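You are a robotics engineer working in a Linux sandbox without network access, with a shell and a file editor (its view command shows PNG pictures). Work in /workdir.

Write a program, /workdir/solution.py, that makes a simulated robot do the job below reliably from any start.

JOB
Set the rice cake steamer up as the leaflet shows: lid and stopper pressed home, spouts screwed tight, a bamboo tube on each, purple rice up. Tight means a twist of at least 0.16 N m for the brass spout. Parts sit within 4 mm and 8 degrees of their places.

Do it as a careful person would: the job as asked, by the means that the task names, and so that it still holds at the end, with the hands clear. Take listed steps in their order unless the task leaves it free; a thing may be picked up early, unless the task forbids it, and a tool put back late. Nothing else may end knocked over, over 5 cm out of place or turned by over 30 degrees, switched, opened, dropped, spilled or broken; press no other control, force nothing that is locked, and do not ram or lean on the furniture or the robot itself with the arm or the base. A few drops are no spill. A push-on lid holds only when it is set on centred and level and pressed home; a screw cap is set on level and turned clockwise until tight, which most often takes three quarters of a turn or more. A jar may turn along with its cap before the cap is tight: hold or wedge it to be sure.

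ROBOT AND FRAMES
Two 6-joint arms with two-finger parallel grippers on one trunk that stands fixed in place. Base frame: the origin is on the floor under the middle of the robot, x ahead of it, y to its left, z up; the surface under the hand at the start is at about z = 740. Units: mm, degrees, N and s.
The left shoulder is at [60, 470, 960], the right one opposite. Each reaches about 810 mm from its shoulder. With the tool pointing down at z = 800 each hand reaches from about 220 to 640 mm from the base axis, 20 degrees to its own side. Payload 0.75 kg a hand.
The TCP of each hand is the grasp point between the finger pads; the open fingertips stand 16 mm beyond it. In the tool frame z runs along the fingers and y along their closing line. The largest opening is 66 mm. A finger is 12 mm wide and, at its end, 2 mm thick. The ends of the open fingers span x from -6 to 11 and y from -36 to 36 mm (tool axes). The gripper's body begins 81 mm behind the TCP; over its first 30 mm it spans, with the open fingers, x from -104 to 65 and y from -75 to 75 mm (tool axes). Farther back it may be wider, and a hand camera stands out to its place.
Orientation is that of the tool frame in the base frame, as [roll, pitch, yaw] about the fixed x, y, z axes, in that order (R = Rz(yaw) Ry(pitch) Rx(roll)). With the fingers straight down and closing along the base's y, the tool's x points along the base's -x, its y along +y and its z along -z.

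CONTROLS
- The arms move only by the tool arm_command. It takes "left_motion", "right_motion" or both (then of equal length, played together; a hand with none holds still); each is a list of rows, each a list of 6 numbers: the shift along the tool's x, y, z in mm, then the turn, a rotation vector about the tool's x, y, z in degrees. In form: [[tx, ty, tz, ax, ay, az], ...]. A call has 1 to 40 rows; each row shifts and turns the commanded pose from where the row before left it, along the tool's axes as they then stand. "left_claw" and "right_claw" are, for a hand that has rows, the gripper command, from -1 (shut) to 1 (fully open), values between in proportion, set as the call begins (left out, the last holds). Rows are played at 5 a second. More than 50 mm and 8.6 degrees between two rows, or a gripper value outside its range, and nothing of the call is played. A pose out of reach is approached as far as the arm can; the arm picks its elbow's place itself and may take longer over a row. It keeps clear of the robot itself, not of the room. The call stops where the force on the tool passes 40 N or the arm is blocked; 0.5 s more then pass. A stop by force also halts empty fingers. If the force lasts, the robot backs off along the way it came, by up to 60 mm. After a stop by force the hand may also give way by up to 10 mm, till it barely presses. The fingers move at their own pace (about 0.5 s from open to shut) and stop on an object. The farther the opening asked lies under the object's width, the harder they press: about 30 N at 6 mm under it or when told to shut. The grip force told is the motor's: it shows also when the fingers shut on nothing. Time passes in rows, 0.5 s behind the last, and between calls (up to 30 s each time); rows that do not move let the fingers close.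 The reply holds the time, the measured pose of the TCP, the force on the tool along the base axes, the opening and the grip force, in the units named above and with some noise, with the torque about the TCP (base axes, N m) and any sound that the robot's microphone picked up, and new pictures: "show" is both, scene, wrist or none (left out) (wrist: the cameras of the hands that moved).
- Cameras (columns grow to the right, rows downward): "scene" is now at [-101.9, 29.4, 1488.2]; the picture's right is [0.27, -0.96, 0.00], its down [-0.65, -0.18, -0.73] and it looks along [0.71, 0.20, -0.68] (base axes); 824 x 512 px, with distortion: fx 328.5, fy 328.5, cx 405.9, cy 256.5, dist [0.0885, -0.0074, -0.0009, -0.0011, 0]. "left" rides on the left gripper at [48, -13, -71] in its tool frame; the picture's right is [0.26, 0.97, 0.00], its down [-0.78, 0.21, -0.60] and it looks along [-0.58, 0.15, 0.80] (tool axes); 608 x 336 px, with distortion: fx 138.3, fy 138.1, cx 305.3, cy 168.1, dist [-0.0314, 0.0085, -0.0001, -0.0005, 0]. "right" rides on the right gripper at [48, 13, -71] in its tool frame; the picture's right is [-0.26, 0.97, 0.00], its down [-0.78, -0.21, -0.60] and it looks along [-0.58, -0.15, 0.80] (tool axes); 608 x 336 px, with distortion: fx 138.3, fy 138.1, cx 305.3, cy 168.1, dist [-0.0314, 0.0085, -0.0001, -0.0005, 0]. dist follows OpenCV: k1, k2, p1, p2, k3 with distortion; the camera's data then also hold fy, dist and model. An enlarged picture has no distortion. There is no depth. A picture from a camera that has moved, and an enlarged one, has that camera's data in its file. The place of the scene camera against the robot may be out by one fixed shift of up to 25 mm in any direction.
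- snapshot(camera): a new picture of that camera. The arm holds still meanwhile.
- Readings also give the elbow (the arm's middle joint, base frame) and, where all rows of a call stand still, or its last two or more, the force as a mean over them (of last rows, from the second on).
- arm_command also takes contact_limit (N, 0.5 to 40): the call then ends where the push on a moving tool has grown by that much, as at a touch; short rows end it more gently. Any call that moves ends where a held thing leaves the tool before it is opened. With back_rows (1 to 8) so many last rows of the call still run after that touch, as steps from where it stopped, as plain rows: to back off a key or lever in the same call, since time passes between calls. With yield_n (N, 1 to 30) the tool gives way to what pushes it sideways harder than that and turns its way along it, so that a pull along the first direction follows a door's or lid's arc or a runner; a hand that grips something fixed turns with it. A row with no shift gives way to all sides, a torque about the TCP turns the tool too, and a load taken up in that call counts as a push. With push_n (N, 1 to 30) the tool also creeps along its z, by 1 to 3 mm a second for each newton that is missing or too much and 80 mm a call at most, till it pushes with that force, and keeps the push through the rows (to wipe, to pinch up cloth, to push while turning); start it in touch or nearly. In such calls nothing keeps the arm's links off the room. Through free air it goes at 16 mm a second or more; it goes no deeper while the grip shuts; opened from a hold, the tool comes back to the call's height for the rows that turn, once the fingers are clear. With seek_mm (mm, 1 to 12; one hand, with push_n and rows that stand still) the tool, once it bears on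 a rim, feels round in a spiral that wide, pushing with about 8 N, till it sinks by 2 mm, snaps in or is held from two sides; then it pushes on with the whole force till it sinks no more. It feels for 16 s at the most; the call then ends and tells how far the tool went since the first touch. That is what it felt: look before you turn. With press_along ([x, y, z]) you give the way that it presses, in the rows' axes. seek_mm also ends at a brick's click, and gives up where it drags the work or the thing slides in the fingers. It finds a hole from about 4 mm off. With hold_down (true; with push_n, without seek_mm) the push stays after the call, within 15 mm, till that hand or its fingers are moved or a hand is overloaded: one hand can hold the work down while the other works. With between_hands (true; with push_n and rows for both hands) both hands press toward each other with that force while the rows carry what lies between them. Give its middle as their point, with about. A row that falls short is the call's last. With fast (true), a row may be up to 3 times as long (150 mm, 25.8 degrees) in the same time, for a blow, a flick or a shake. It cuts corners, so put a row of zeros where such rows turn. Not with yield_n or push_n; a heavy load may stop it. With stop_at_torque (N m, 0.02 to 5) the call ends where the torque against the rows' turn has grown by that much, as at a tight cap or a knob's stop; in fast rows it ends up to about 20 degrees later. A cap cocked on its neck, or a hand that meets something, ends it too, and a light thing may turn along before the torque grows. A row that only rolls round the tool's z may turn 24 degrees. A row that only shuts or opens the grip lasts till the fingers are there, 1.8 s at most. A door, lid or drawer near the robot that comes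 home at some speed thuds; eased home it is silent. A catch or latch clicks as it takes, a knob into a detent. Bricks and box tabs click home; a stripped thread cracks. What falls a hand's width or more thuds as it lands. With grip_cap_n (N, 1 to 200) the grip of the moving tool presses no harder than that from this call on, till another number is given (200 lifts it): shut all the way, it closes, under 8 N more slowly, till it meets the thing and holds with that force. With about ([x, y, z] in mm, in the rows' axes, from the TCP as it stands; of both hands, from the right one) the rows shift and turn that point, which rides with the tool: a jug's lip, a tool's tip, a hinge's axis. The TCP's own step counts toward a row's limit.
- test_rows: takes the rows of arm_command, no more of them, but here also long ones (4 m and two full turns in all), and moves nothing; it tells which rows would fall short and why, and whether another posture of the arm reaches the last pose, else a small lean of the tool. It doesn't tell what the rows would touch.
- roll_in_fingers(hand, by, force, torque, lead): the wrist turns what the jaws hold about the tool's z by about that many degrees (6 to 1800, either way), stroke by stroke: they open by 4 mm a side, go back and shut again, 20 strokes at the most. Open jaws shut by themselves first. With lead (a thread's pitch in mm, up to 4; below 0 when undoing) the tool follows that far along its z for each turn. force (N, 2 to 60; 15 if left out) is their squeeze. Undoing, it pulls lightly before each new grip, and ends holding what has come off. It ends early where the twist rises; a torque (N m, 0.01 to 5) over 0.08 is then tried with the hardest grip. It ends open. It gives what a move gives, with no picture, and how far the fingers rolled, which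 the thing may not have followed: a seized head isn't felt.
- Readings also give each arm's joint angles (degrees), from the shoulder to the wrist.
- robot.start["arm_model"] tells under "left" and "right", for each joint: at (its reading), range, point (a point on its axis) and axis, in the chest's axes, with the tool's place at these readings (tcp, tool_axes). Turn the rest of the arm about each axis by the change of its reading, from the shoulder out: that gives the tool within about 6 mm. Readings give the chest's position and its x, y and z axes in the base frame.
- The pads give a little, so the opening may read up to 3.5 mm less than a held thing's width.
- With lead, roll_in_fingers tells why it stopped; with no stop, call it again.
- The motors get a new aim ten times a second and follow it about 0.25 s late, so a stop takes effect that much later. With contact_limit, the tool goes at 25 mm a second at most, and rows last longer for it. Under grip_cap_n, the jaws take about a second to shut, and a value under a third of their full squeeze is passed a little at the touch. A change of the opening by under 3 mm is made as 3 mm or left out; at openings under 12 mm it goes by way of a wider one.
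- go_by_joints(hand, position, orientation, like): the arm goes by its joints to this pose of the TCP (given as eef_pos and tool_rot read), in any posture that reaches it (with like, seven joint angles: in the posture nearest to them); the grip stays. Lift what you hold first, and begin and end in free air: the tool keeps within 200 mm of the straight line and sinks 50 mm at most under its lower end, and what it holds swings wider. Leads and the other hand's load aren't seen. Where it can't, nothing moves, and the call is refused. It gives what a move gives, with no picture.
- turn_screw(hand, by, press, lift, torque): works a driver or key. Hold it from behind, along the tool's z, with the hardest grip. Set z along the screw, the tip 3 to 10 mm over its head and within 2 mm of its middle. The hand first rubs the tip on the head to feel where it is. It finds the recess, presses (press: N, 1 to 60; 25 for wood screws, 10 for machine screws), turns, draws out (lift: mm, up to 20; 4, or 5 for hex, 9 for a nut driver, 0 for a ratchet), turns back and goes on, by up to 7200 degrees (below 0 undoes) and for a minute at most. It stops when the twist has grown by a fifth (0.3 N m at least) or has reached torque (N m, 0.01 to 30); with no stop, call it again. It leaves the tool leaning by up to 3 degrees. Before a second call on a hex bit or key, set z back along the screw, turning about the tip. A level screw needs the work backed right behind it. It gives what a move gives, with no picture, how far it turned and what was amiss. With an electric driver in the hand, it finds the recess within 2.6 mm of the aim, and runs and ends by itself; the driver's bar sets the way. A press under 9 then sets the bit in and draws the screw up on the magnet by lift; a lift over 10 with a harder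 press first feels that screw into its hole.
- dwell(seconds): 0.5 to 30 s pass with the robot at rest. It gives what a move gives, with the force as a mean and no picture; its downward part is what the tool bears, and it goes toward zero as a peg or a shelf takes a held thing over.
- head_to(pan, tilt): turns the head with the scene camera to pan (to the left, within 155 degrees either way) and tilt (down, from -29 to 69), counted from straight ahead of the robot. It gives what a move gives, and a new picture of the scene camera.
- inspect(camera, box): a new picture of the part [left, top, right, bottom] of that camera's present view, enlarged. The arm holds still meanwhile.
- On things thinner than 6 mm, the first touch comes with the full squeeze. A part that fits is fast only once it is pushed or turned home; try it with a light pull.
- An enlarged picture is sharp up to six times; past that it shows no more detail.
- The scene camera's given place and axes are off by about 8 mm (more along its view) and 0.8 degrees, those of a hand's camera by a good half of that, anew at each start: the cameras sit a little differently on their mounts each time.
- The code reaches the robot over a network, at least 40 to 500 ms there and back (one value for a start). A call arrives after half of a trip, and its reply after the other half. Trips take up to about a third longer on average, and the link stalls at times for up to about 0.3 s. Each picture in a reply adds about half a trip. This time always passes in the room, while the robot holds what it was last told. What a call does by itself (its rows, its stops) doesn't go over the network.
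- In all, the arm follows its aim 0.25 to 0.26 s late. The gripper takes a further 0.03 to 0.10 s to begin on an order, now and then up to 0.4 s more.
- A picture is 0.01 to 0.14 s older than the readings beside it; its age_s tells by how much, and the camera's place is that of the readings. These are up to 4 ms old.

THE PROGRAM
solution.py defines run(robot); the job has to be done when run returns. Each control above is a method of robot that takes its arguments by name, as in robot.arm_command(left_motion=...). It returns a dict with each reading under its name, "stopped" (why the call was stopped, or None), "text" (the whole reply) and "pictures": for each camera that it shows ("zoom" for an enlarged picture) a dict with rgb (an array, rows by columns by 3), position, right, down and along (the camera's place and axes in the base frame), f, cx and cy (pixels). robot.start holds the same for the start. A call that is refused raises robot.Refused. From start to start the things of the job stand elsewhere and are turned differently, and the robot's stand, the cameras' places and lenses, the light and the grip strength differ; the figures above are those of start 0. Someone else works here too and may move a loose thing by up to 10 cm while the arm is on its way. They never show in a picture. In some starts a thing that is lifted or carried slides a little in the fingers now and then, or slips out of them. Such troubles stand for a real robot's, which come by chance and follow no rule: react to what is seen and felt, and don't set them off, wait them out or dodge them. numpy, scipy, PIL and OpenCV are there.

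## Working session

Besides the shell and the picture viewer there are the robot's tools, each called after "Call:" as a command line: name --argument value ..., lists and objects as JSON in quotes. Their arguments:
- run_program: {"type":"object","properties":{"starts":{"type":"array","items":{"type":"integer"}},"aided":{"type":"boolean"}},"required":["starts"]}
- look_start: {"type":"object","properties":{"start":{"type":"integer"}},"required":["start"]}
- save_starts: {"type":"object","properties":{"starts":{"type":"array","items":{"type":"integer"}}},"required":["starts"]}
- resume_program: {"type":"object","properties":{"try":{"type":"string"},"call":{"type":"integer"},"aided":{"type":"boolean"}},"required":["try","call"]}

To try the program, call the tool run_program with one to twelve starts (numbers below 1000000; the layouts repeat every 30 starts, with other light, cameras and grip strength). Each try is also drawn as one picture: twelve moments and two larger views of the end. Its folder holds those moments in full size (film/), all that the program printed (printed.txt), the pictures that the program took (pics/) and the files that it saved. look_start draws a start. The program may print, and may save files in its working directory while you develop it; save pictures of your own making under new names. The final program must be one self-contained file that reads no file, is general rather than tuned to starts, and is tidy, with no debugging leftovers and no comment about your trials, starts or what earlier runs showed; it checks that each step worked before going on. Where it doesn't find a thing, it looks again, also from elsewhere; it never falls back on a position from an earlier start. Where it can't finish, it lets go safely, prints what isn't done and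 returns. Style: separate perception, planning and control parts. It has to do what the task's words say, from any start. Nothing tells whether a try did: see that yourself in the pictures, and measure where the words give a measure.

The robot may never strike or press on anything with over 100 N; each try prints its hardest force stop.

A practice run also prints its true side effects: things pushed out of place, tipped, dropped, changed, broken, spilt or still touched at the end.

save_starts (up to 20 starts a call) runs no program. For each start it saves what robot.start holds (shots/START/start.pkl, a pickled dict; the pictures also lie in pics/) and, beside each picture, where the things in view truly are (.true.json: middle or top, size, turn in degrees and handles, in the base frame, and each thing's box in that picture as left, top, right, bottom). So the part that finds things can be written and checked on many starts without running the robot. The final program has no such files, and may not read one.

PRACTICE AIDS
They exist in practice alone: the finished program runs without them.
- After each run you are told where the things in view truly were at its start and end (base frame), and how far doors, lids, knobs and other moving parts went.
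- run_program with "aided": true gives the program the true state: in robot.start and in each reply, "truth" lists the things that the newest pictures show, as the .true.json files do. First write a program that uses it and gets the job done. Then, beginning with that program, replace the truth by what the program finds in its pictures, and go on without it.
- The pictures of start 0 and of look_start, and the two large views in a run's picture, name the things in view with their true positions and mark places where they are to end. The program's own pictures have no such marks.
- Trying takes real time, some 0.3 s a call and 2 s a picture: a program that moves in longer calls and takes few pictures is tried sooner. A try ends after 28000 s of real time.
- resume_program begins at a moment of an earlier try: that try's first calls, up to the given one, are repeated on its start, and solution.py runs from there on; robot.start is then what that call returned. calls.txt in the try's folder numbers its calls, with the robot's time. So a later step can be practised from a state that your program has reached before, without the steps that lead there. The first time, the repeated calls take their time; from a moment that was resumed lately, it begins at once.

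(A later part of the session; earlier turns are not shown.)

```bash
cd /workdir; cat src/36_world.py src/38_survey.py
```

```text
class World:
    """What the robot believes about itself and the table, and the looking that keeps it true."""
    CLEAR_FIT = 0.7     # an outline that fits this well needs no check of its colour

    def __init__(self, robot):
        self.robot, self.belief, self.known, self.sounds = robot, Belief(), [], []
        self.hands = {side: Hand(self.belief, side, robot.start) for side in SIDES}
        self.head, self.pictures, self.reply = None, dict(robot.start["pictures"]), robot.start

    def note(self, reply):
        self.reply = reply
        self.sounds += [reply["heard"]] if reply.get("heard") else []
        for side, hand in self.hands.items():
            hand.note(read_pose(reply, side), reply[side + "_finger_gap"])
        return reply

    def heard(self, word):
        return any(word in sound for sound in self.sounds)

    @property
    def things(self):
        return [thing for thing in self.known if not any(link.lost for link in thing.chain)]

    def all(self, *kinds):
        return [thing for thing in self.things if thing.kind in kinds]

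    def one(self, kind):
        if not self.all(kind):
            raise Setback(f"the {kind.name} is not to be seen")
        return self.all(kind)[0]

    def group(self, thing):
        """A thing and all that rides on it."""
        return [other for other in self.things if thing in other.chain]

    def add(self, kind, T, sigma):
        """A thing that is newly found, or found again."""
        thing = next((thing for thing in self.known if thing.lost and thing.kind is kind), None)
        if thing is None:
            thing = Thing(self.belief, kind, T, np.zeros(6))
            self.known.append(thing)
        thing.put(T, sigma)
        thing.lost = thing.fitted = False
        return thing

    def floor(self, spots):
        """The points of the table, a tray or the lid that lie at some places."""
        points = np.c_[spots, np.full(len(spots), TABLE)]
        for tray in self.all(BLUE_TRAY, GREEN_TRAY):
            inside = np.all(np.abs(apply(inv(tray.pose), points)[:, :2]) < [117, 132], 1)
            points[inside, 2] = TABLE + TRAY_FLOOR
        for lid in self.all(LID):
            if lean(lid.pose) < 5:
                points[norm(spots - lid.middle[:2]) < LID.radius, 2] = lid.pose[2, 3] + LID_TOP
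        return points

    def aim_head(self):
        reply = self.note(self.robot.head_to(pan=0, tilt=50))
        self.pictures["scene"] = reply["pictures"]["scene"]
        self.head = Frame(self.belief, camera_pose(self.pictures["scene"]), [13, 13, 16, 0.7, 0.7, 0.7])

    def camera(self, name):
        return self.head if name == "scene" else self.hands[name].camera

    def view(self, name, points=None, margin=0.0):
        """A new picture of a camera: whole, or enlarged around some points."""
        box = None if points is None else self.box(name, points, margin)
        if box is None:
            return View(self.robot.snapshot(camera=name)["pictures"][name], self.camera(name))
        return View(self.robot.inspect(camera=name, box=box)["pictures"]["zoom"], self.camera(name))

    def expected_view(self, name):
        """A camera's present view without a new picture; good for geometry only."""
        return View(self.pictures[name], self.camera(name))

    def box(self, name, points, margin):
        whole = self.expected_view(name)
        pixels = whole.project(points)
        pad = margin * whole.focus[0] / norm(points - whole.eye).min()
        low, high = np.maximum(pixels.min(0) - pad, 0), np.minimum(pixels.max(0) + pad, whole.size)
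        share = max(*((high - low) / whole.size), 1 / 6 if name == "scene" else 1 / 4)
        if share > 0.75 or np.any(high <= low):
            return None
        corner = np.clip((low + high - share * whole.size) / 2, 0, (1 - share) * whole.size)
        return [float(v) for v in np.round([*corner, *(corner + share * whole.size - 0.1)], 1)]

    def look(self, name, things, margin=15.0, also=(), least=0.0):
        """Enlarges some things in a camera and fits them; gives those that were found."""
        view = self.view(name, np.vstack([corners(thing.kind, thing.pose) for thing in things]), margin)
        return self.register(view, [*things, *also], least)

    def blockers(self, thing=None):
        others = [other for other in self.things if other is not thing and other.kind not in FLAT]
        return others + [hand for hand in self.hands.values() if thing is not hand.fingers]

    def shown(self, view, thing):
        """The share of a thing's outline that a view should show."""
        outline = Outline(view, thing.kind, thing.pose, self.blockers(thing))
        return outline.share if len(outline) >= 12 else 0.0

    def relation(self, view, things):
        """How the belief's errors move some things in a view, and the noise of fitting them there."""
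        G = np.vstack([adjoint(inv(t.pose)) @ (t.jacobian() - view.frame.jacobian()) for t in things])
        return G, block_diag(*[outline_noise(view, t.kind, t.pose) for t in things])

    def register(self, view, things, least=0.0):
        """Fits things to a view and corrects the belief with those that fit well."""
        things = [thing for thing in dict.fromkeys(things) if self.shown(view, thing) > 0.1]
        if not things:
            return []
        G, noise = self.relation(view, things)
        match = Match(view, [t.kind for t in things], [t.pose for t in things], G @ self.belief.cov @ G.T + noise,
                      [self.blockers(t) for t in things])
        good = [score > max(least, t.kind.good_fit)
                and (score > self.CLEAR_FIT or colour_fits(view, t.kind, match.pose(i), self.blockers(t)))
                for i, (t, score) in enumerate(zip(things, match.scores))]
        use = np.repeat(good, 6)
        self.belief.update(G, noise, match.information * np.outer(use, use), match.pull * use)
        found = [thing for thing, ok in zip(things, good) if ok]
        for thing in found:
            if not thing.fitted and ends_swapped(view, thing.kind, thing.pose, self.blockers(thing)):
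                thing.turn_over()
                raise Setback(f"the {thing.kind.name} is the other way round")
        return found

    def expect(self, thing, height, axis, value, sigma, frame=None):
        """Takes in a coordinate, in some frame, of the point at a height on a thing's axis."""
        axes, J = (np.eye(4), 0.0) if frame is None else (frame.pose, frame.jacobian())
        point, direction = apply(thing.pose, [height * UP])[0], axes[:3, axis]
        G = np.r_[direction, np.radians(np.cross(point, direction))] @ (thing.jacobian() - J)
        error = value - (point - axes[:3, 3]) @ direction
        self.belief.update(G[None], 0.0, np.eye(1) / sigma ** 2, np.array([error]) / sigma ** 2)

    def seat(self, thing, place):
        """Takes in that a thing is fitted at a place, however it is turned there."""
        thing.attach(place.base)
        thing.doubt(np.r_[np.abs(place.offset(thing)) / 2, 0, 0, 0], shift(*thing.pose[:3, 3]))
        thing.fitted, self.sounds = True, []
        T = shift(*place.poses[0, :3, 3]) @ rz(bearing(thing.T[:3, 0]))
        G = adjoint(inv(thing.pose)) @ (thing.jacobian() - place.base.jacobian())
        information = np.diag([8.0, 8.0, 4.0, 8.0, 8.0, 0.0])
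        self.belief.update(G, 0.0, information, information @ to_step(inv(thing.T) @ T))


def corners(kind, T):
    r = kind.radius * 0.9
    return apply(T, np.array(combinations([-r, r], [-r, r], [0, kind.height])).T)


def colour_fits(view, kind, T, blockers):
    """Whether a thing at that pose shows its proper colours, as far as it shows at all."""
    if not kind.paints:
        return True
    points = apply(T, kind.probes)
    points = points[view.shows(view.project(points))]
    for blocker in blockers:
        points = points[~blocker.hides(points, view.eye)]
    return len(points) < 2 or view.at(view.paint(kind.paints), points).mean() > 0.25


def ends_swapped(view, kind, T, blockers):
    """Whether the end of a thing that faces the camera has the colour of its other end."""
    top = int((view.eye - T[:3, 3]) @ T[:3, 2] > kind.height / 2)
    face = apply(T @ rz(np.arange(0, 360, 45)), [[4, 0, top * kind.height]])[:, 0]
    if kind not in ENDS or unit(view.eye - face[0]) @ T[:3, 2] * (2 * top - 1) < 0.3 \
            or any(blocker.hides(face, view.eye).any() for blocker in blockers):
        return False
    own, other = (view.at(view.paint([ENDS[kind][end]]), face).mean() for end in (1 + top, 2 - top))
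    return own < 0.05 and other > 0.3


def outline_noise(view, kind, T):
    """How far a fitted outline may mislead, from blur and from the model's simplicity."""
    middle = apply(inv(view.frame.pose) @ T, on_axis(kind.height / 2))[0]
    axes = view.frame.pose @ shift(*middle) @ rz(bearing(middle)) @ ry(np.degrees(np.arccos(unit(middle)[2])))
    across = 0.12 + 0.25 * norm(middle) / view.focus[0]
    along, about = 0.2 + 2 * across * norm(middle) / kind.size / 2, np.degrees(2 * across / kind.size)
    A = adjoint(inv(T) @ axes)
    return A @ np.diag(np.square([across, across, along, about, about, about])) @ A.T


def floor_grid(pitch, low=(150, -620), high=(800, 620)):
    return np.array(combinations(*[np.arange(a, b, pitch) for a, b in zip(low, high)])).T


def propose(view, kind, spots, rests, known=(), count=6):
    """Likely poses of a kind of thing in a view, the best first. Each of the ways of resting is tried
    at each of the spots, by colour and then by those edges that the known things do not explain."""
    spots = spots[view.at(np.ones(view.size[::-1]), spots + kind.height / 3 * UP) > 0]
    if len(spots) == 0:
        return []
    per_mm = view.focus[0] / np.median(norm(spots - view.eye))
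    colours = colour_scores(view, kind, spots, rests, per_mm) if kind.paints else np.ones((len(rests), len(spots)))
    maps, found = view.edge_maps(max(0.5 * kind.pitch * per_mm, 1.0)) * uncovered(view, known), []
    cells = np.floor(spots[:, :2] / (40 + kind.radius)) @ [1000, 1]
    for rest, colour in zip(rests, colours):
        for cell in np.unique(cells[colour > 0.3]):
            chosen = np.flatnonzero((cells == cell) & (colour > 0.3))
            chosen = chosen[colour[chosen] > 0.7 * colour[chosen].max()]
            anchor = shift(*spots[chosen].mean(0)) @ rest
            outline = Outline(view, kind, anchor, spacing=max(4, kind.size * per_mm / 8))
            if len(outline) >= 12:
                points = apply(rest, outline.points) + spots[chosen, None]
                support = view.edge_support(maps, view.project(points), outline.at(anchor)[1])
                scores = support * outline.share ** 0.5 * (0.5 + colour[chosen])
                found.append((scores.max(), shift(*spots[chosen[scores.argmax()]]) @ rest))
    poses, marks = [], on_axis(0, kind.height) + [0.3 * kind.radius * (len(kind.turns) > 1), 0, 0]
    for _, T in sorted(found, key=lambda entry: -entry[0]):
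        if len(poses) < count and all(norm(apply(T, marks) - apply(other, marks)).max() > 12 for other in poses):
            poses.append(T)
    return poses


def uncovered(view, things):
    """A mask of the picture without some things' silhouettes."""
    mask = np.ones(view.size[::-1], np.uint8)
    for thing in things:
        points = apply(thing.pose, Outline(view, thing.kind, thing.pose).points)
        if len(points) > 2:
            cv2.fillConvexPoly(mask, cv2.convexHull(view.project(points).astype(np.int32)), 0)
    return cv2.erode(mask, np.ones((7, 7)))


def colour_scores(view, kind, spots, rests, per_mm):
    """For each rest and spot, the share of the thing that would have its proper colour."""
    paint, reach = view.paint(kind.paints), 1 + int(min(2 * kind.size, 120) * per_mm)
    nearby = cv2.dilate(cv2.blur(view.paint(kind.paints[:1]), (5, 5)), np.ones((reach, reach)))
    scores, likely = np.zeros((len(rests), len(spots))), {}
    for rest, score in zip(rests, scores):
        level = round(apply(rest, on_axis(kind.height / 2))[0, 2])
        if level not in likely:
            likely[level] = view.at(nearby, spots + level * UP) > 0.4
        score[likely[level]] = view.at(paint, apply(rest, kind.probes) + spots[likely[level], None]).mean(1)
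    return scores


def evidence(match):
    """How much speaks for a fit: its edges and, on a tube, the rice at the upper end."""
    view, mouth, rice = match.view, apply(match.pose(0), on_axis(TUBE.height - 1)), 0.0
    if match.kinds[0] is TUBE:
        rice = view.at(view.paint(["rice"]), mouth)[0] if view.shows(view.project(mouth))[0] else 0.5
    return (match.scores[0] - 0.3) * match.outlines[0].share + 0.15 * rice


def grounded(match):
    """A fitted pose, moved along the line of sight to the height at which it was proposed."""
    proposed, fitted = apply(np.array([match.poses[0], match.pose(0)]), on_axis(match.kinds[0].height / 2))[:, 0]
    sight = fitted - match.view.eye
    return shift(*sight * (proposed[2] - fitted[2]) / sight[2]) @ match.pose(0)


def rest_doubt(kind, T, sideways):
    """Doubt, along and about the base axes, of a thing that rests on a floor."""
    if kind is LID:
        return [sideways, sideways, 2, 2, 2, 3] if lean(T) < 1 else [sideways, sideways, 4, 4, 4, 5]
    if kind.lying is None:
        return [sideways, sideways, 0.5, 0.3, 0.3, 3]
    return [sideways, sideways, 1, 1.5, 1.5, 3] if abs(T[2, 2]) > 0.99 else [sideways, sideways, 2, 4, 4, 7]


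class Surveyor:
    """Finds the things that are not known yet, or are no longer where they were."""
    CENSUS = {BLUE_TRAY: 1, GREEN_TRAY: 1, BOILER: 1, LID: 1, LEAFLET: 1, TUBE: 3, SPOUT: 3, CORK: 1}
    SURE_FIT, SURE_EVIDENCE = 0.55, 0.42

    def __init__(self, world):
        self.world = world

    def missing(self, kind):
        return self.CENSUS[kind] - sum(thing.kind is kind and not thing.lost for thing in self.world.known)

    def survey(self):
        """Checks what is known against the scene camera, and searches its view for the rest."""
        tiles = [self.world.view("scene", np.array(combinations([260, 960], [y - 220, y + 220], [TABLE])).T)
                 for y in (330, 0, -330)]
        for thing in self.world.things:
            if thing.parent is None:
                self.verify(max(tiles, key=lambda view: self.world.shown(view, thing)), thing)
        large = [kind for kind in (BLUE_TRAY, GREEN_TRAY, BOILER, LID, LEAFLET) if self.missing(kind)]
        whole = self.world.view("scene") if large else None
        for kind in large:
            self.find_large(whole, kind)
        self.find_small(tiles)

    def verify(self, view, thing):
        """Gives up a thing, or what stands loose on it, if it should show and does not."""
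        thing.doubt([3, 3, 0, 0, 0, 2], shift(*thing.middle))
        group = self.world.group(thing)
        expected = [other for other in group if self.world.shown(view, other) > 0.4]
        found = self.world.register(view, group)
        if thing in expected and thing not in found:
            thing.lost = True
            return
        for other in expected:
            other.lost = other not in found and (other.kind is TUBE or not other.fitted)

    def find_large(self, whole, kind):
        """Finds a large thing roughly in the whole picture, then exactly in an enlarged one."""
        grid = floor_grid(kind.pitch)
        spots, rests = np.c_[grid, np.full(len(grid), TABLE)], kind.rests()
        if kind is LID:
            over = [spots[norm(grid - boiler.middle[:2]) < 80] + 102 * UP for boiler in self.world.all(BOILER)]
            spots = np.vstack([self.world.floor(grid), *over])
        if kind is LEAFLET:
            spots = spots[spots[:, 0] > max([400] + [boiler.middle[0] for boiler in self.world.all(BOILER)])]
        rough = propose(whole, kind, spots, rests[:1] if kind in (BOILER, LID) else rests)
        for T in [T for T in rough if self.vacant(kind, T)][:3]:
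            view = self.world.view("scene", corners(kind, T), 30)
            grid = floor_grid(kind.pitch / 2, T[:2, 3] - 12, T[:2, 3] + 13)
            former = [thing.pose for thing in self.world.known if thing.kind is kind]
            for thing in self.find([view], kind, np.c_[grid, np.full(len(grid), T[2, 3])], rests):
                if kind is BOILER:
                    self.turn_to_handles(view, thing, bearing(former[0][:3, 0]) if former else 0.0)
                return

    def turn_to_handles(self, view, boiler, former):
        """The boiler's heading is the one that puts its handles on the darkest pixels."""
        bars = np.vstack([np.linspace(rod.a, rod.b, 8) for rod in boiler_handles()])
        headings = former + np.arange(-90.0, 90.0)
        points = apply(shift(*boiler.pose[:3, 3]) @ rz(headings), bars)
        tones = view.at(view.tones.mean(2), points)
        shown = ~boiler.hides(points.reshape(-1, 3), view.eye).reshape(tones.shape) & (tones > 0)
        darkness = ((np.median(tones) - tones) * shown).sum(1)
        boiler.put(shift(*boiler.pose[:3, 3]) @ rz(headings[darkness.argmax()]), rest_doubt(BOILER, boiler.pose, 20))
        self.world.register(view, self.world.group(boiler))

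    def find_fallen_lid(self, view, point):
        """Searches round a point for the lid, however it leans, but not edge-on, where any straight edge
        would pass for it. Then it is found once more, now in each turn about its axis."""
        spots = self.world.floor(floor_grid(LID.pitch, point[:2] - 110, point[:2] + 111))
        rests = np.array([shift(z=(LID.radius - 4) * np.sin(np.radians(tilt))) @ rz(heading) @ ry(tilt)
                          for tilt in range(0, 80, 8) for heading in np.linspace(0, 360, 2 + tilt // 2)[1:]])
        facing = (rests[:, :3, 2] * unit(view.eye - point - rests[:, :3, 3])).sum(1)
        for lid in self.find([view], LID, spots, rests[facing > 0.6]):
            lid.lost, foot = True, lid.pose[:3, 3]
            self.find([view], LID, foot[None], shift(*-foot) @ lid.pose @ LID.rests())

    def find_small(self, views, reach=2000.0):
        """Searches the floor, so far from the camera, for the tubes, spouts and stopper that are missing."""
        for kind in SMALL:
            spots = self.world.floor(floor_grid(kind.pitch))
            for perch in self.perches(kind):
                spots = np.vstack([spots[norm(spots - perch) > 25], perch])
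            for rests in ([] if kind is SPOUT else [kind.rests()[:2]]) + [kind.rests()]:
                if self.missing(kind):
                    self.find(views, kind, spots[norm(spots - views[0].eye) < reach], rests)

    def perches(self, kind):
        """Where on the shut lid a kind of thing may sit."""
        points = {CORK: [[0, 0, LID.height - CORK_PLUG + 2]], SPOUT: np.c_[STUDS, [LID_TOP + 4] * 3],
                  TUBE: np.c_[STUDS, [LID_TOP + NUT_TOP] * 3]}[kind]
        return [point for lid in self.world.all(LID) if lid.fitted for point in apply(lid.pose, points)]

    def hiding_places(self):
        """Points worth a look from elsewhere: where things were lost, behind tall things, and all over the table."""
        spots = [thing.middle[:2] for thing in self.world.known if thing.lost]
        spots += [thing.middle[:2] + unit(thing.middle - self.world.head.pose[:3, 3])[:2] * (thing.kind.radius + 90)
                  for thing in self.world.all(TUBE) + self.world.all(BOILER) if not thing.fitted]
        return self.world.floor(np.vstack([*spots, floor_grid(220, (380, -440), (700, 450))]))

    def find(self, views, kind, spots, rests):
        """Adds the things of a kind that fit surely; those that fit clearly go first, as they may hide others."""
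        found = []
        for least in (World.CLEAR_FIT, self.SURE_FIT) if kind.lying else (kind.good_fit,):
            known, missing = self.world.all(*SMALL), self.missing(kind)
            guesses = [thing.pose for thing in self.world.known if thing.kind is kind and thing.lost and thing.guessed]
            trials = [self.trial(view, kind, T) for view in views if missing
                      for T in guesses + propose(view, kind, spots, rests, known, 4 + 3 * missing)
                      if self.vacant(kind, T)]
            for match in sorted(trials, key=evidence, reverse=True):
                fit = match.view, kind, match.pose(0), self.world.blockers()
                if self.missing(kind) and match.scores[0] > least and evidence(match) > 0.08 \
                        and self.vacant(kind, grounded(match)) and colour_fits(*fit) and not ends_swapped(*fit):
                    found.append(self.adopt(match))
        return found

    def adopt(self, match):
        """Adds a fitted thing to the belief. A small one that the head shows only in part or poorly is a guess."""
        kind, T = match.kinds[0], match.poses[0]
        thing = self.world.add(kind, T, rest_doubt(kind, T, 50))
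        self.world.belief.update(*self.world.relation(match.view, [thing]), match.information, match.pull)
        thing.guessed = kind in SMALL and match.view.frame is self.world.head and evidence(match) < self.SURE_EVIDENCE
        return thing

    def trial(self, view, kind, T):
        middle = apply(T, on_axis(kind.height / 2))[0]
        A = adjoint(inv(T) @ shift(*middle))
        farther = A[:, :3] @ (middle - view.eye) * 0.02
        spread = A @ np.diag(np.square(rest_doubt(kind, T, 0.7 * kind.pitch))) @ A.T + np.outer(farther, farther)
        return Match(view, [kind], [T], spread + outline_noise(view, kind, T), [self.world.blockers()])

    def vacant(self, kind, T):
        """Whether a thing could be at a pose without passing through the known ones."""
        core = apply(T, on_axis(*np.linspace(0.45, 0.9, 5) * kind.height))
        solids = [thing for thing in self.world.things if thing.kind not in FLAT]
        return kind in FLAT or all(thing.distance(core).min() > 6 for thing in solids)
```

```bash
cd /workdir; cat src/40_planning.py
```

```text
# ======================================================================== planning

PLATFORM = Block((-400, -640, 0), (190, 640, 835))      # what the arms are mounted on
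HALF_WIDTH = 610.0              # the arms stay this near the robot's middle, away from any wall
PALM_MARGIN, FINGER_MARGIN, LOAD_MARGIN = 8.0, 1.0, 2.0
TRAVEL_MARGIN = 12.0            # on top of those, away from a path's ends
MOST_LEAN = 25.0                # of a tube or the lid on its way
JOINT_STEPS = np.array([1.5, 1.5, 2, 4, 4, 6])      # small enough to check a path by and to follow
HOVER, LIFT = 50.0, 40.0        # how far the hand stands back from a grasp, and how high a thing is lifted
OVER = 22.0                     # how high a carried thing arrives over the mouth of its place
STAND_OFF = 6.0                 # how high the fingertips arrive over what they are to press
PAD_MIDDLE = 3.0                # along the tool's x
UPRIGHT_REACH = 572.0           # from the shoulder, for a hand that points straight down over the lid
ALL_ROUND = np.arange(0, 360, 10)


def tool_down(heading=0.0, tilt=0.0, roll=0.0):
    """Fingers leaning from straight down toward a heading; at roll 0 the camera is underneath."""
    return rz(heading) @ ry(180 - tilt) @ rz(roll)


class Grip:
    """A way to hold a round thing: the height on its axis, its width there, the fingers' angle to the axis
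    (0: from its top), the hand's roll, and how far beyond the tool point the axis crosses the pads."""

    def __init__(self, height, width, pitch=0.0, roll=0.0, depth=0.0, spare=14.0, cost=0.0):
        self.height, self.width, self.opening, self.cost = height, width, width + spare, cost
        self.pivot = np.array([PAD_MIDDLE, 0.0, depth])
        self.tool = shift(z=height) @ tool_down(0, pitch, roll) @ shift(*-self.pivot)

    def grasps(self, thing):
        """Tool poses in the thing's frame, all round its axis."""
        return rz(bearing(-thing.pose[2, :3]) * (not thing.upright) + ALL_ROUND) @ self.tool


NUT_GRIP = Grip(10, 30, depth=11, spare=11)
GRIPS = {
    LID: [Grip(22 + pitch / 20, 27.4, pitch, depth=8, cost=pitch / 12) for pitch in (0, 15, 30, 45, 55)],
    CORK: [Grip(22, 28, pitch, roll, 8, cost=pitch / 15 + roll / 180)
           for pitch in (0, 15, 30, 45, 60, 75, 90) for roll in (0, 180)],
    SPOUT: [Grip(25, 21.2, pitch, roll, depth, spare, pitch / 100 + (depth - 7) / 3 + (14 - spare) / 4)
            for depth, spare in ((7, 14), (10, 14), (10, 9)) for pitch in (20, 35, 50, 65, 80, 95, 110)
            for roll in (0, 180)],
    TUBE: [Grip(height, width, pitch, roll, spare=16, cost=abs(pitch - 55) / 30 + (height > 117))
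           for height, width in ((100, 36.6), (134, 33)) for pitch in (55, 40, 70, 85, 25, 100) for roll in (0, 180)]}

# Grips that free an awkwardly lying thing, to lay it down elsewhere; a spout by its nut, end to end, or by its nozzle.
FREEING_GRIPS = {
    SPOUT: [*(Grip(6, 30, pitch, roll, depth, 10, abs(pitch - 102) / 30 + (depth - 9) / 2)
              for depth in (9, 11.5) for pitch in (102, 85, 120, 135, 68) for roll in (0, 180)),
            *(Grip(20, 40, pitch, roll, depth, 11, 2 + (depth - 9) / 2 + (pitch - 90) / 10)
              for depth in (9, 12) for pitch in (90, 97) for roll in (90, -90)),
            *(Grip(25, 21.2, pitch, roll, 9, 10, 1) for pitch in (102, 85, 120) for roll in (0, 180))],
    CORK: [Grip(19, 28, pitch, roll, 9, 11, abs(pitch - 90) / 30)
           for pitch in (90, 65, 115, 45, 135, 150) for roll in (0, 180)],
    TUBE: [Grip(height, 36.6, pitch, roll, 8, 12, abs(pitch - 90) / 30 + abs(height - 78) / 25)
           for height in (78, 53, 106) for pitch in (90, 65, 115, 45, 135) for roll in (0, 180)]}

# Where the fingertips stand before they press a thing home: over the lid beside its neck, over the stopper's top.
PRESSES = {kind: [Grip(top + STAND_OFF + pitch / 10, width, pitch, 0, 16, 6, pitch / 10)
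                  for pitch in (0, 15, 30, 45, 55)]
           for kind, top, width in ((LID, LID_TOP, 32), (CORK, CORK.height, 0))}


class Place:
    """Poses at which a thing may end, on a base or on the table, and how deep it enters on the way there."""

    def __init__(self, base, poses, entry=0.0):
        self.base, self.poses, self.entry = base, poses, entry

    @property
    def targets(self):
        return self.poses if self.base is None else self.base.pose @ self.poses

    def only(self, index):
        return Place(self.base, self.poses[index:index + 1], self.entry)

    def offset(self, thing):
        """Where a thing's foot is, from the place, along the base axes."""
        return thing.pose[:3, 3] - self.targets[0, :3, 3]


class Plan:
    """How a hand takes a thing, and to which of a place's poses. With an infinite cost it counts as false."""

    def __init__(self, cost=np.inf, hand=None, thing=None, grip=None, grasp=None, place=None, target=0):
        self.cost, self.hand, self.thing, self.grip, self.grasp = cost, hand, thing, grip, grasp
        self.place, self.target = place, target

    def __bool__(self):
        return bool(np.isfinite(self.cost))

    def __lt__(self, other):
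        return self.cost < other.cost


class Planner:
    def __init__(self, world):
        self.world, self.random = world, np.random.default_rng(0)
        self.variety = 0.0      # chance added to the costs, so that a step that failed is tried another way
        self.slack = 0.0        # how much of its margins a hand may give up to get at a thing

    def distance(self, hand, centres, radii, ignore=()):
        """Least distance between a set of balls and the surroundings, for each of many sets."""
        gaps = np.minimum(np.minimum(centres[..., 2] - TABLE, HALF_WIDTH - np.abs(centres[..., 1])), 60.0 + radii)
        for thing in self.world.things:
            if not any(link is hand.held or link in ignore for link in thing.chain):
                near = norm(centres - thing.middle) < thing.kind.size + radii + 70
                if near.any():
                    gaps[near] = np.minimum(gaps[near], thing.distance(centres[near]))
        other = self.world.hands[opposite(hand.side)]
        low, high = centres.reshape(-1, 3).min(0), centres.reshape(-1, 3).max(0)
        for centre, radius in zip(*other.balls(other.joints, other.gap)):
            if norm(centre - np.clip(centre, low, high)) < radius + 130:
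                gaps = np.minimum(gaps, norm(centres - centre) - radius - 15)
        return (gaps - radii).min(-1)

    def clearance(self, hand, joints, gap, load=None, ignore=()):
        """Room beyond the margins for an arm in many postures; load is a kind and its pose in the tool."""
        room = self.distance(hand, *hand.balls(joints), ignore) - PALM_MARGIN
        palm, palm_radii = hand.balls(joints, limbs=False)
        column = np.maximum(norm(palm[..., :2] - shoulder(hand.side)[:2]) - 75, palm[..., 2] - 1020)
        room = np.minimum(room, (np.minimum(column, PLATFORM.distance(palm)) - palm_radii).min(-1) - PALM_MARGIN)
        tools, parts = hand.pose_at(joints), [(np.eye(4), finger_balls(gap), FINGER_MARGIN)]
        for T, balls, margin in parts + ([] if load is None else [(load[1], load[0].balls(), LOAD_MARGIN)]):
            room = np.minimum(room, self.distance(hand, apply(tools @ T, balls[:, :3]), balls[:, 3], ignore) - margin)
        return room

    def cost(self, hand, tools, gap, ignore=(), margin=0.0):
        """Cost of each of many short sequences of tool poses; infinite where one cannot be done."""
        joints = hand.joints_for(tools)
        room = joint_room(joints).min(1) - min(margin, 0)
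        reachable = (room > 0) & (np.abs(np.diff(joints, axis=1)).max((1, 2), initial=0) < 35)
        costs = np.full(len(tools), np.inf)
        if reachable.any():
            joints, room = joints[reachable], room[reachable]
            free = self.clearance(hand, joints, gap, ignore=ignore).min(1) - margin
            costs[reachable] = np.where(free > 0, 0, np.inf) + 3 * np.exp(-np.maximum(free, 0) / 4) \
                + 2 * np.exp(-room / 8) + np.abs(joints[:, 0, [3, 5]]).sum(1) / 200
        return costs

    def picking_costs(self, hand, tools, gap, ignore=()):
        ways = [tools @ shift(z=-HOVER), tools @ shift(z=-HOVER / 2), tools,
                shift(z=LIFT / 2) @ tools, shift(z=LIFT) @ tools]
        return self.cost(hand, np.stack(ways, 1), gap, ignore, -self.slack)

    def placing_costs(self, hand, tools, gap, entry, ignore=(), margin=0.0):
        ways = [shift(z=entry + OVER) @ tools, shift(z=entry / 2 + OVER / 2) @ tools, tools,
                tools @ shift(z=-HOVER / 2), tools @ shift(z=-HOVER)]
        return self.cost(hand, np.stack(ways, 1), gap, ignore, margin)

    def plan(self, hand, thing, place=None, grips=None, ignore=()):
        """The cheapest grasp with which a thing can be taken and then put at a place."""
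        best = Plan()
        for grip in grips or GRIPS[thing.kind]:
            if grip.cost >= best.cost:
                continue
            grasps = grip.grasps(thing)
            costs = self.picking_costs(hand, thing.pose @ grasps, grip.opening, ignore)
            costs += grip.cost + self.variety * (self.random.random(len(costs)) + self.random.random())
            grasps, costs = grasps[costs < best.cost], costs[None, costs < best.cost]
            if place is not None and len(grasps):
                tools = (place.targets[:, None] @ grasps).reshape(-1, 4, 4)
                _, first, index = np.unique(tools.round(2).reshape(-1, 16), True, True, axis=0)
                moved = [thing.chain[-1] if thing.fitted else thing, *ignore]
                placing = self.placing_costs(hand, tools[first], grip.opening, place.entry, moved)
                costs = costs + placing[index].reshape(len(place.poses), -1)
            if len(grasps):
                target, grasp = np.unravel_index(costs.argmin(), costs.shape)
                best = min(best, Plan(costs.min(), hand, thing, grip, grasps[grasp], place, target))
        return best

    def next_move(self, hand, things, place, grips=None):
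        """The next move toward having one of some things at a place; with smaller margins only if it must be."""
        for slack in (0.0, 1.5, 3.0, 4.5):
            self.slack = slack
            plan = self.first_move(hand, things, place, grips)
            if plan:
                break
        self.slack = 0.0
        return plan

    def first_move(self, hand, things, place, grips):
        """A plan that takes one of some things toward a place, or else one that clears the way for that."""
        def toward(candidates, ignore):
            return min(self.plan(hand, thing, place, grips, ignore) for thing in candidates) \
                or min(self.lay_better(hand, thing, place, ignore) for thing in candidates)

        tubes = [tube for tube in self.world.all(TUBE) if not tube.fitted and tube not in things]
        for count in range(len(tubes) + 1):
            options = [(plan, aside) for aside in itertools.combinations(tubes, count)
                       if (plan := toward(things, aside))]
            for plan, aside in sorted(options, key=lambda option: option[0].cost + 5 * (option[0].place is not place)):
                moves = [self.clear_away(tube, plan, lambda: toward([plan.thing], set(aside) - {tube}))
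                         for tube in aside]
                if move := min(moves, default=plan):
                    return move
        return Plan()

    def lay_better(self, hand, thing, place, ignore):
        """A plan that moves a thing to where it can be taken to its place from. One that stands
        on its head is laid on its side."""
        grips = None if thing.upright else FREEING_GRIPS.get(thing.kind)
        if thing.kind is LID or not (taking := self.plan(hand, thing, None, grips, ignore)):
            return Plan()
        rest = thing.pose if lean(thing.pose) < 160 else ry(90) @ rz(-bearing(taking.grasp[:3, 2]))
        targets = self.aside(hand, thing, rest, ignore=ignore)
        if not thing.upright:
            facing = bearing(targets[:, :3, 2]) - bearing(shoulder(hand.side) - targets[:, :3, 3])
            targets = targets[np.abs(wrap(facing)) < 125]
        return self.move_so_that(hand, thing, targets, grips, ignore,
                                 lambda: self.plan(hand, thing, place, None, ignore))

    def clear_away(self, tube, plan, sequel):
        """A plan that moves a tube out of the way of another plan."""
        avoid = [spout.middle for spout in self.world.all(SPOUT) if spout.parent is None]
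        avoid += [*apply(plan.thing.pose @ plan.grasp, on_axis(-90, -180)), plan.place.targets[plan.target, :3, 3]]
        return self.move_so_that(plan.hand, tube, self.aside(plan.hand, tube, tube.pose, avoid), None, (), sequel)

    def move_so_that(self, hand, thing, targets, grips, ignore, sequel):
        """A plan that moves a thing to one of some targets, after which the sequel has a plan too."""
        for _ in range(8):
            plan = self.plan(hand, thing, Place(None, targets), grips, ignore) if len(targets) else Plan()
            if not plan:
                break
            target, was = targets[plan.target], (thing.T, thing.parent)
            thing.T, thing.parent = target, None
            possible = sequel()
            thing.T, thing.parent = was
            middles = apply(targets, on_axis(thing.kind.height / 2))[:, 0]
            same = norm(middles - middles[plan.target]) < 5
            if possible:
                plan.place, plan.target = Place(None, targets[same] if thing.upright else target[None]), 0
                return plan
            targets = targets[~same]
        return Plan()

    def aside(self, hand, thing, rest, avoid=(), ignore=()):
        """Poses at free spots in which a thing rests as it does at another pose."""
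        middle = apply(rest, on_axis(thing.kind.height / 2))[0]
        standing = abs(rest[2, 2]) > 0.9 or thing.kind.lying is None
        level = thing.kind.height / 2 if standing else thing.kind.lying[1]
        spots = self.free_spots(hand, thing, thing.kind.radius if standing else thing.kind.size, avoid, ignore)
        return (shift(*spots.T)[:, None] @ rz(ALL_ROUND[::2]) @ shift(*(level * UP - middle)) @ rest).reshape(-1, 4, 4)

    def viewpoint(self, hand, point):
        """A tool pose, well clear of everything, from which the hand's camera sees a point; or None."""
        headings, tilts, aside = combinations(np.arange(0, 360, 20), [0, 20, 40], [20, 90, 160])
        tools = shift(*point) @ tool_down(headings, tilts) @ shift(x=aside, z=-230.0)
        costs = self.cost(hand, tools[:, None], FULL_GAP, margin=35) + np.abs(aside - 90) / 100 + tilts / 50
        costs += self.variety * self.random.random(len(costs))
        around = point + apply(rz(np.arange(0, 360, 45)), [[20, 0, 10]])[:, 0]
        for i in np.flatnonzero(np.isfinite(costs)):
            eye = (tools[i] @ hand.camera.T)[:3, 3]
            costs[i] += 5 * np.any([thing.hides(around, eye) for thing in self.world.all(TUBE, BOILER)], 0).mean()
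        return tools[costs.argmin()] if np.isfinite(costs.min()) else None

    def inside_table(self, spots):
        """How far some places lie inside the part of the table that the trays and the boiler prove to be there."""
        known = [apply(tray.pose, np.array(combinations([-120, 120], [-135, 135], [0])).T)
                 for tray in self.world.all(*FLAT)]
        known += [boiler.middle + 75 * rz(ALL_ROUND)[:, :3, 0] for boiler in self.world.all(BOILER)]
        sides = ConvexHull(np.vstack(known)[:, :2]).equations
        return -(spots[:, :2] @ sides[:, :2].T + sides[:, 2]).max(1)

    def free_spots(self, hand, thing, radius, avoid, ignore, count=8):
        """Level places with room all round where a thing can be put aside, if it can be, far from some points."""
        spots = self.world.floor(floor_grid(15))
        spots = spots[(self.inside_table(spots) > 25) & (spots[:, 2] < TABLE + 10)]
        costs = np.abs(norm(spots[:, :2] - shoulder(hand.side)[:2]) - 430) / 100
        for other in self.world.things:
            if other is not thing and other not in ignore:
                room = other.distance(spots + 40 * UP if other.kind is BOILER else spots + 10 * UP) - radius
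                if other.kind in FLAT:
                    room = np.min([piece.distance(apply(inv(other.pose), spots + 8 * UP))
                                   for piece in other.kind.pieces if type(piece) is not Block], 0) - radius + 15
                costs += np.where(room > 22, 0, np.inf) + 3 * np.exp(-room / 40) * (other.kind not in FLAT)
        for point in avoid:
            costs += 8 * np.exp(-(norm(spots[:, :2] - point[:2]) / 100) ** 2)
        chosen = []
        for i in np.argsort(costs)[:np.isfinite(costs).sum()]:
            if len(chosen) < count and all(norm(spots[i] - s) > 35 for s in chosen):
                chosen.append(spots[i])
        return np.reshape(chosen, (-1, 3))

    def boiler_move(self, studs):
        """The shortest free slide of the boiler that brings the studs into the left arm's reach, and its cost."""
        boiler, moves = self.world.one(BOILER), floor_grid(6, (-150, -150), (151, 151))
        far = norm(studs[:, None, :2] + moves - shoulder("left")[:2]).max(0)
        ends = np.c_[boiler.middle[:2] + moves, np.full(len(moves), TABLE + 8)]
        costs = norm(moves) / 40 + np.maximum(far - UPRIGHT_REACH + 10, 0) / 3 \
            + np.maximum(norm((ends - shoulder("right"))[:, :2]) - 670, 0) / 20 \
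            + np.maximum(60 - self.inside_table(ends), 0) / 2
        start = ends[norm(moves).argmin()]
        for other in self.world.things:
            if boiler not in other.chain and other.kind is not LID:
                needed = min(BOILER.radius + (10 if other.kind in FLAT else 50), other.distance(start[None])[0] - 1)
                for share in (0.5, 1.0):
                    costs[other.distance(start + share * (ends - start)) < needed] = np.inf
        return moves[costs.argmin()], costs.min()

    def route(self, hand, goal, gap):
        """A free path in joint space from where the arm is to a goal. Near its ends it may be as tight as they are."""
        ends = np.array([hand.joints, goal])
        load = None if hand.held is None else (hand.held.kind, inv(hand.pose) @ hand.held.pose)
        tools, rooms = hand.pose_at(ends), np.maximum(self.clearance(hand, ends, gap, load), -10)

        def level(joints):
            if load is None or load[0] in (SPOUT, CORK):
                return np.ones(joints.shape[:-1], bool)
            return lean(hand.pose_at(joints) @ load[1]) < lean(tools @ load[1]).max() + MOST_LEAN

        def free(joints, widening):
            poses = hand.pose_at(joints)[:, None]
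            away = norm(poses[..., :3, 3] - tools[:, :3, 3]) + 100 * norm(poses[..., :3, 0] - tools[:, :3, 0])
            needed = np.minimum(TRAVEL_MARGIN, (rooms - 2 + widening * away).min(1))
            return level(joints) & (self.clearance(hand, joints, gap, load) >= needed)

        for widening in (0.15, 0.07, 0.03):
            stops = self.stops(hand, ends)
            stops = np.vstack([ends, stops[free(stops, widening)]])
            path = shortest_path(stops, level((stops[:, None] + stops) / 2), lambda leg: free(leg, widening).all())
            if path is not None:
                return path
        raise Setback(f"no free path for the {hand.side} arm")

    def stops(self, hand, ends, count=500):
        """Postures by way of which a path may lead: drawn back from its ends, or higher up between them."""
        tools, (backs, rises) = hand.pose_at(ends), combinations([0, 40, 90, 150], [0, 50, 110, 200])
        drawn = (shift(z=rises[1:]) @ tools[:, None] @ shift(z=-backs[1:])).reshape(-1, 4, 4)
        shares = self.random.random(count)
        spread = rz(self.random.uniform(0, 360, count)) @ tools[np.round(shares).astype(int)]
        spread[:, :3, 3] = np.outer(1 - shares, tools[0, :3, 3]) + np.outer(shares, tools[1, :3, 3]) \
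            + self.random.normal(90 * UP, 70, (count, 3))
        shares, swings = combinations(np.linspace(0, 1, 5), [7, 15, 25, 35])
        swung = ends[0] + np.outer(shares, ends[1] - ends[0]) - np.outer(swings, np.eye(6)[1])
        joints = np.vstack([swung, hand.joints_for(np.vstack([drawn, spread]))])
        return joints[joint_room(joints) > 0][:180]


def shortest_path(stops, linked, free):
    """The shortest path from the first posture to the second by way of the others, in small steps; or None.
    A leg is checked only once a shortest path uses it."""
    lengths, legs = np.where(linked, norm((stops[:, None] - stops) / JOINT_STEPS) + 5, np.inf), {}
    for _ in range(500):
        following, at, path = dijkstra(lengths, indices=1, return_predecessors=True)[1], 0, [stops[:1]]
        if following[0] < 0:
            break
        for _ in stops:
            leg = at, following[at]
            if leg not in legs:
                steps = 1 + int(np.abs((stops[leg[1]] - stops[at]) / JOINT_STEPS).max())
                legs[leg] = np.linspace(*stops[list(leg)], steps + 1)[1:]
                if not free(legs[leg]):
                    lengths[leg] = lengths[leg[::-1]] = np.inf
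                    break
            path.append(legs[leg])
            at = leg[1]
            if at == 1:
                return np.vstack(path)
    return None
```

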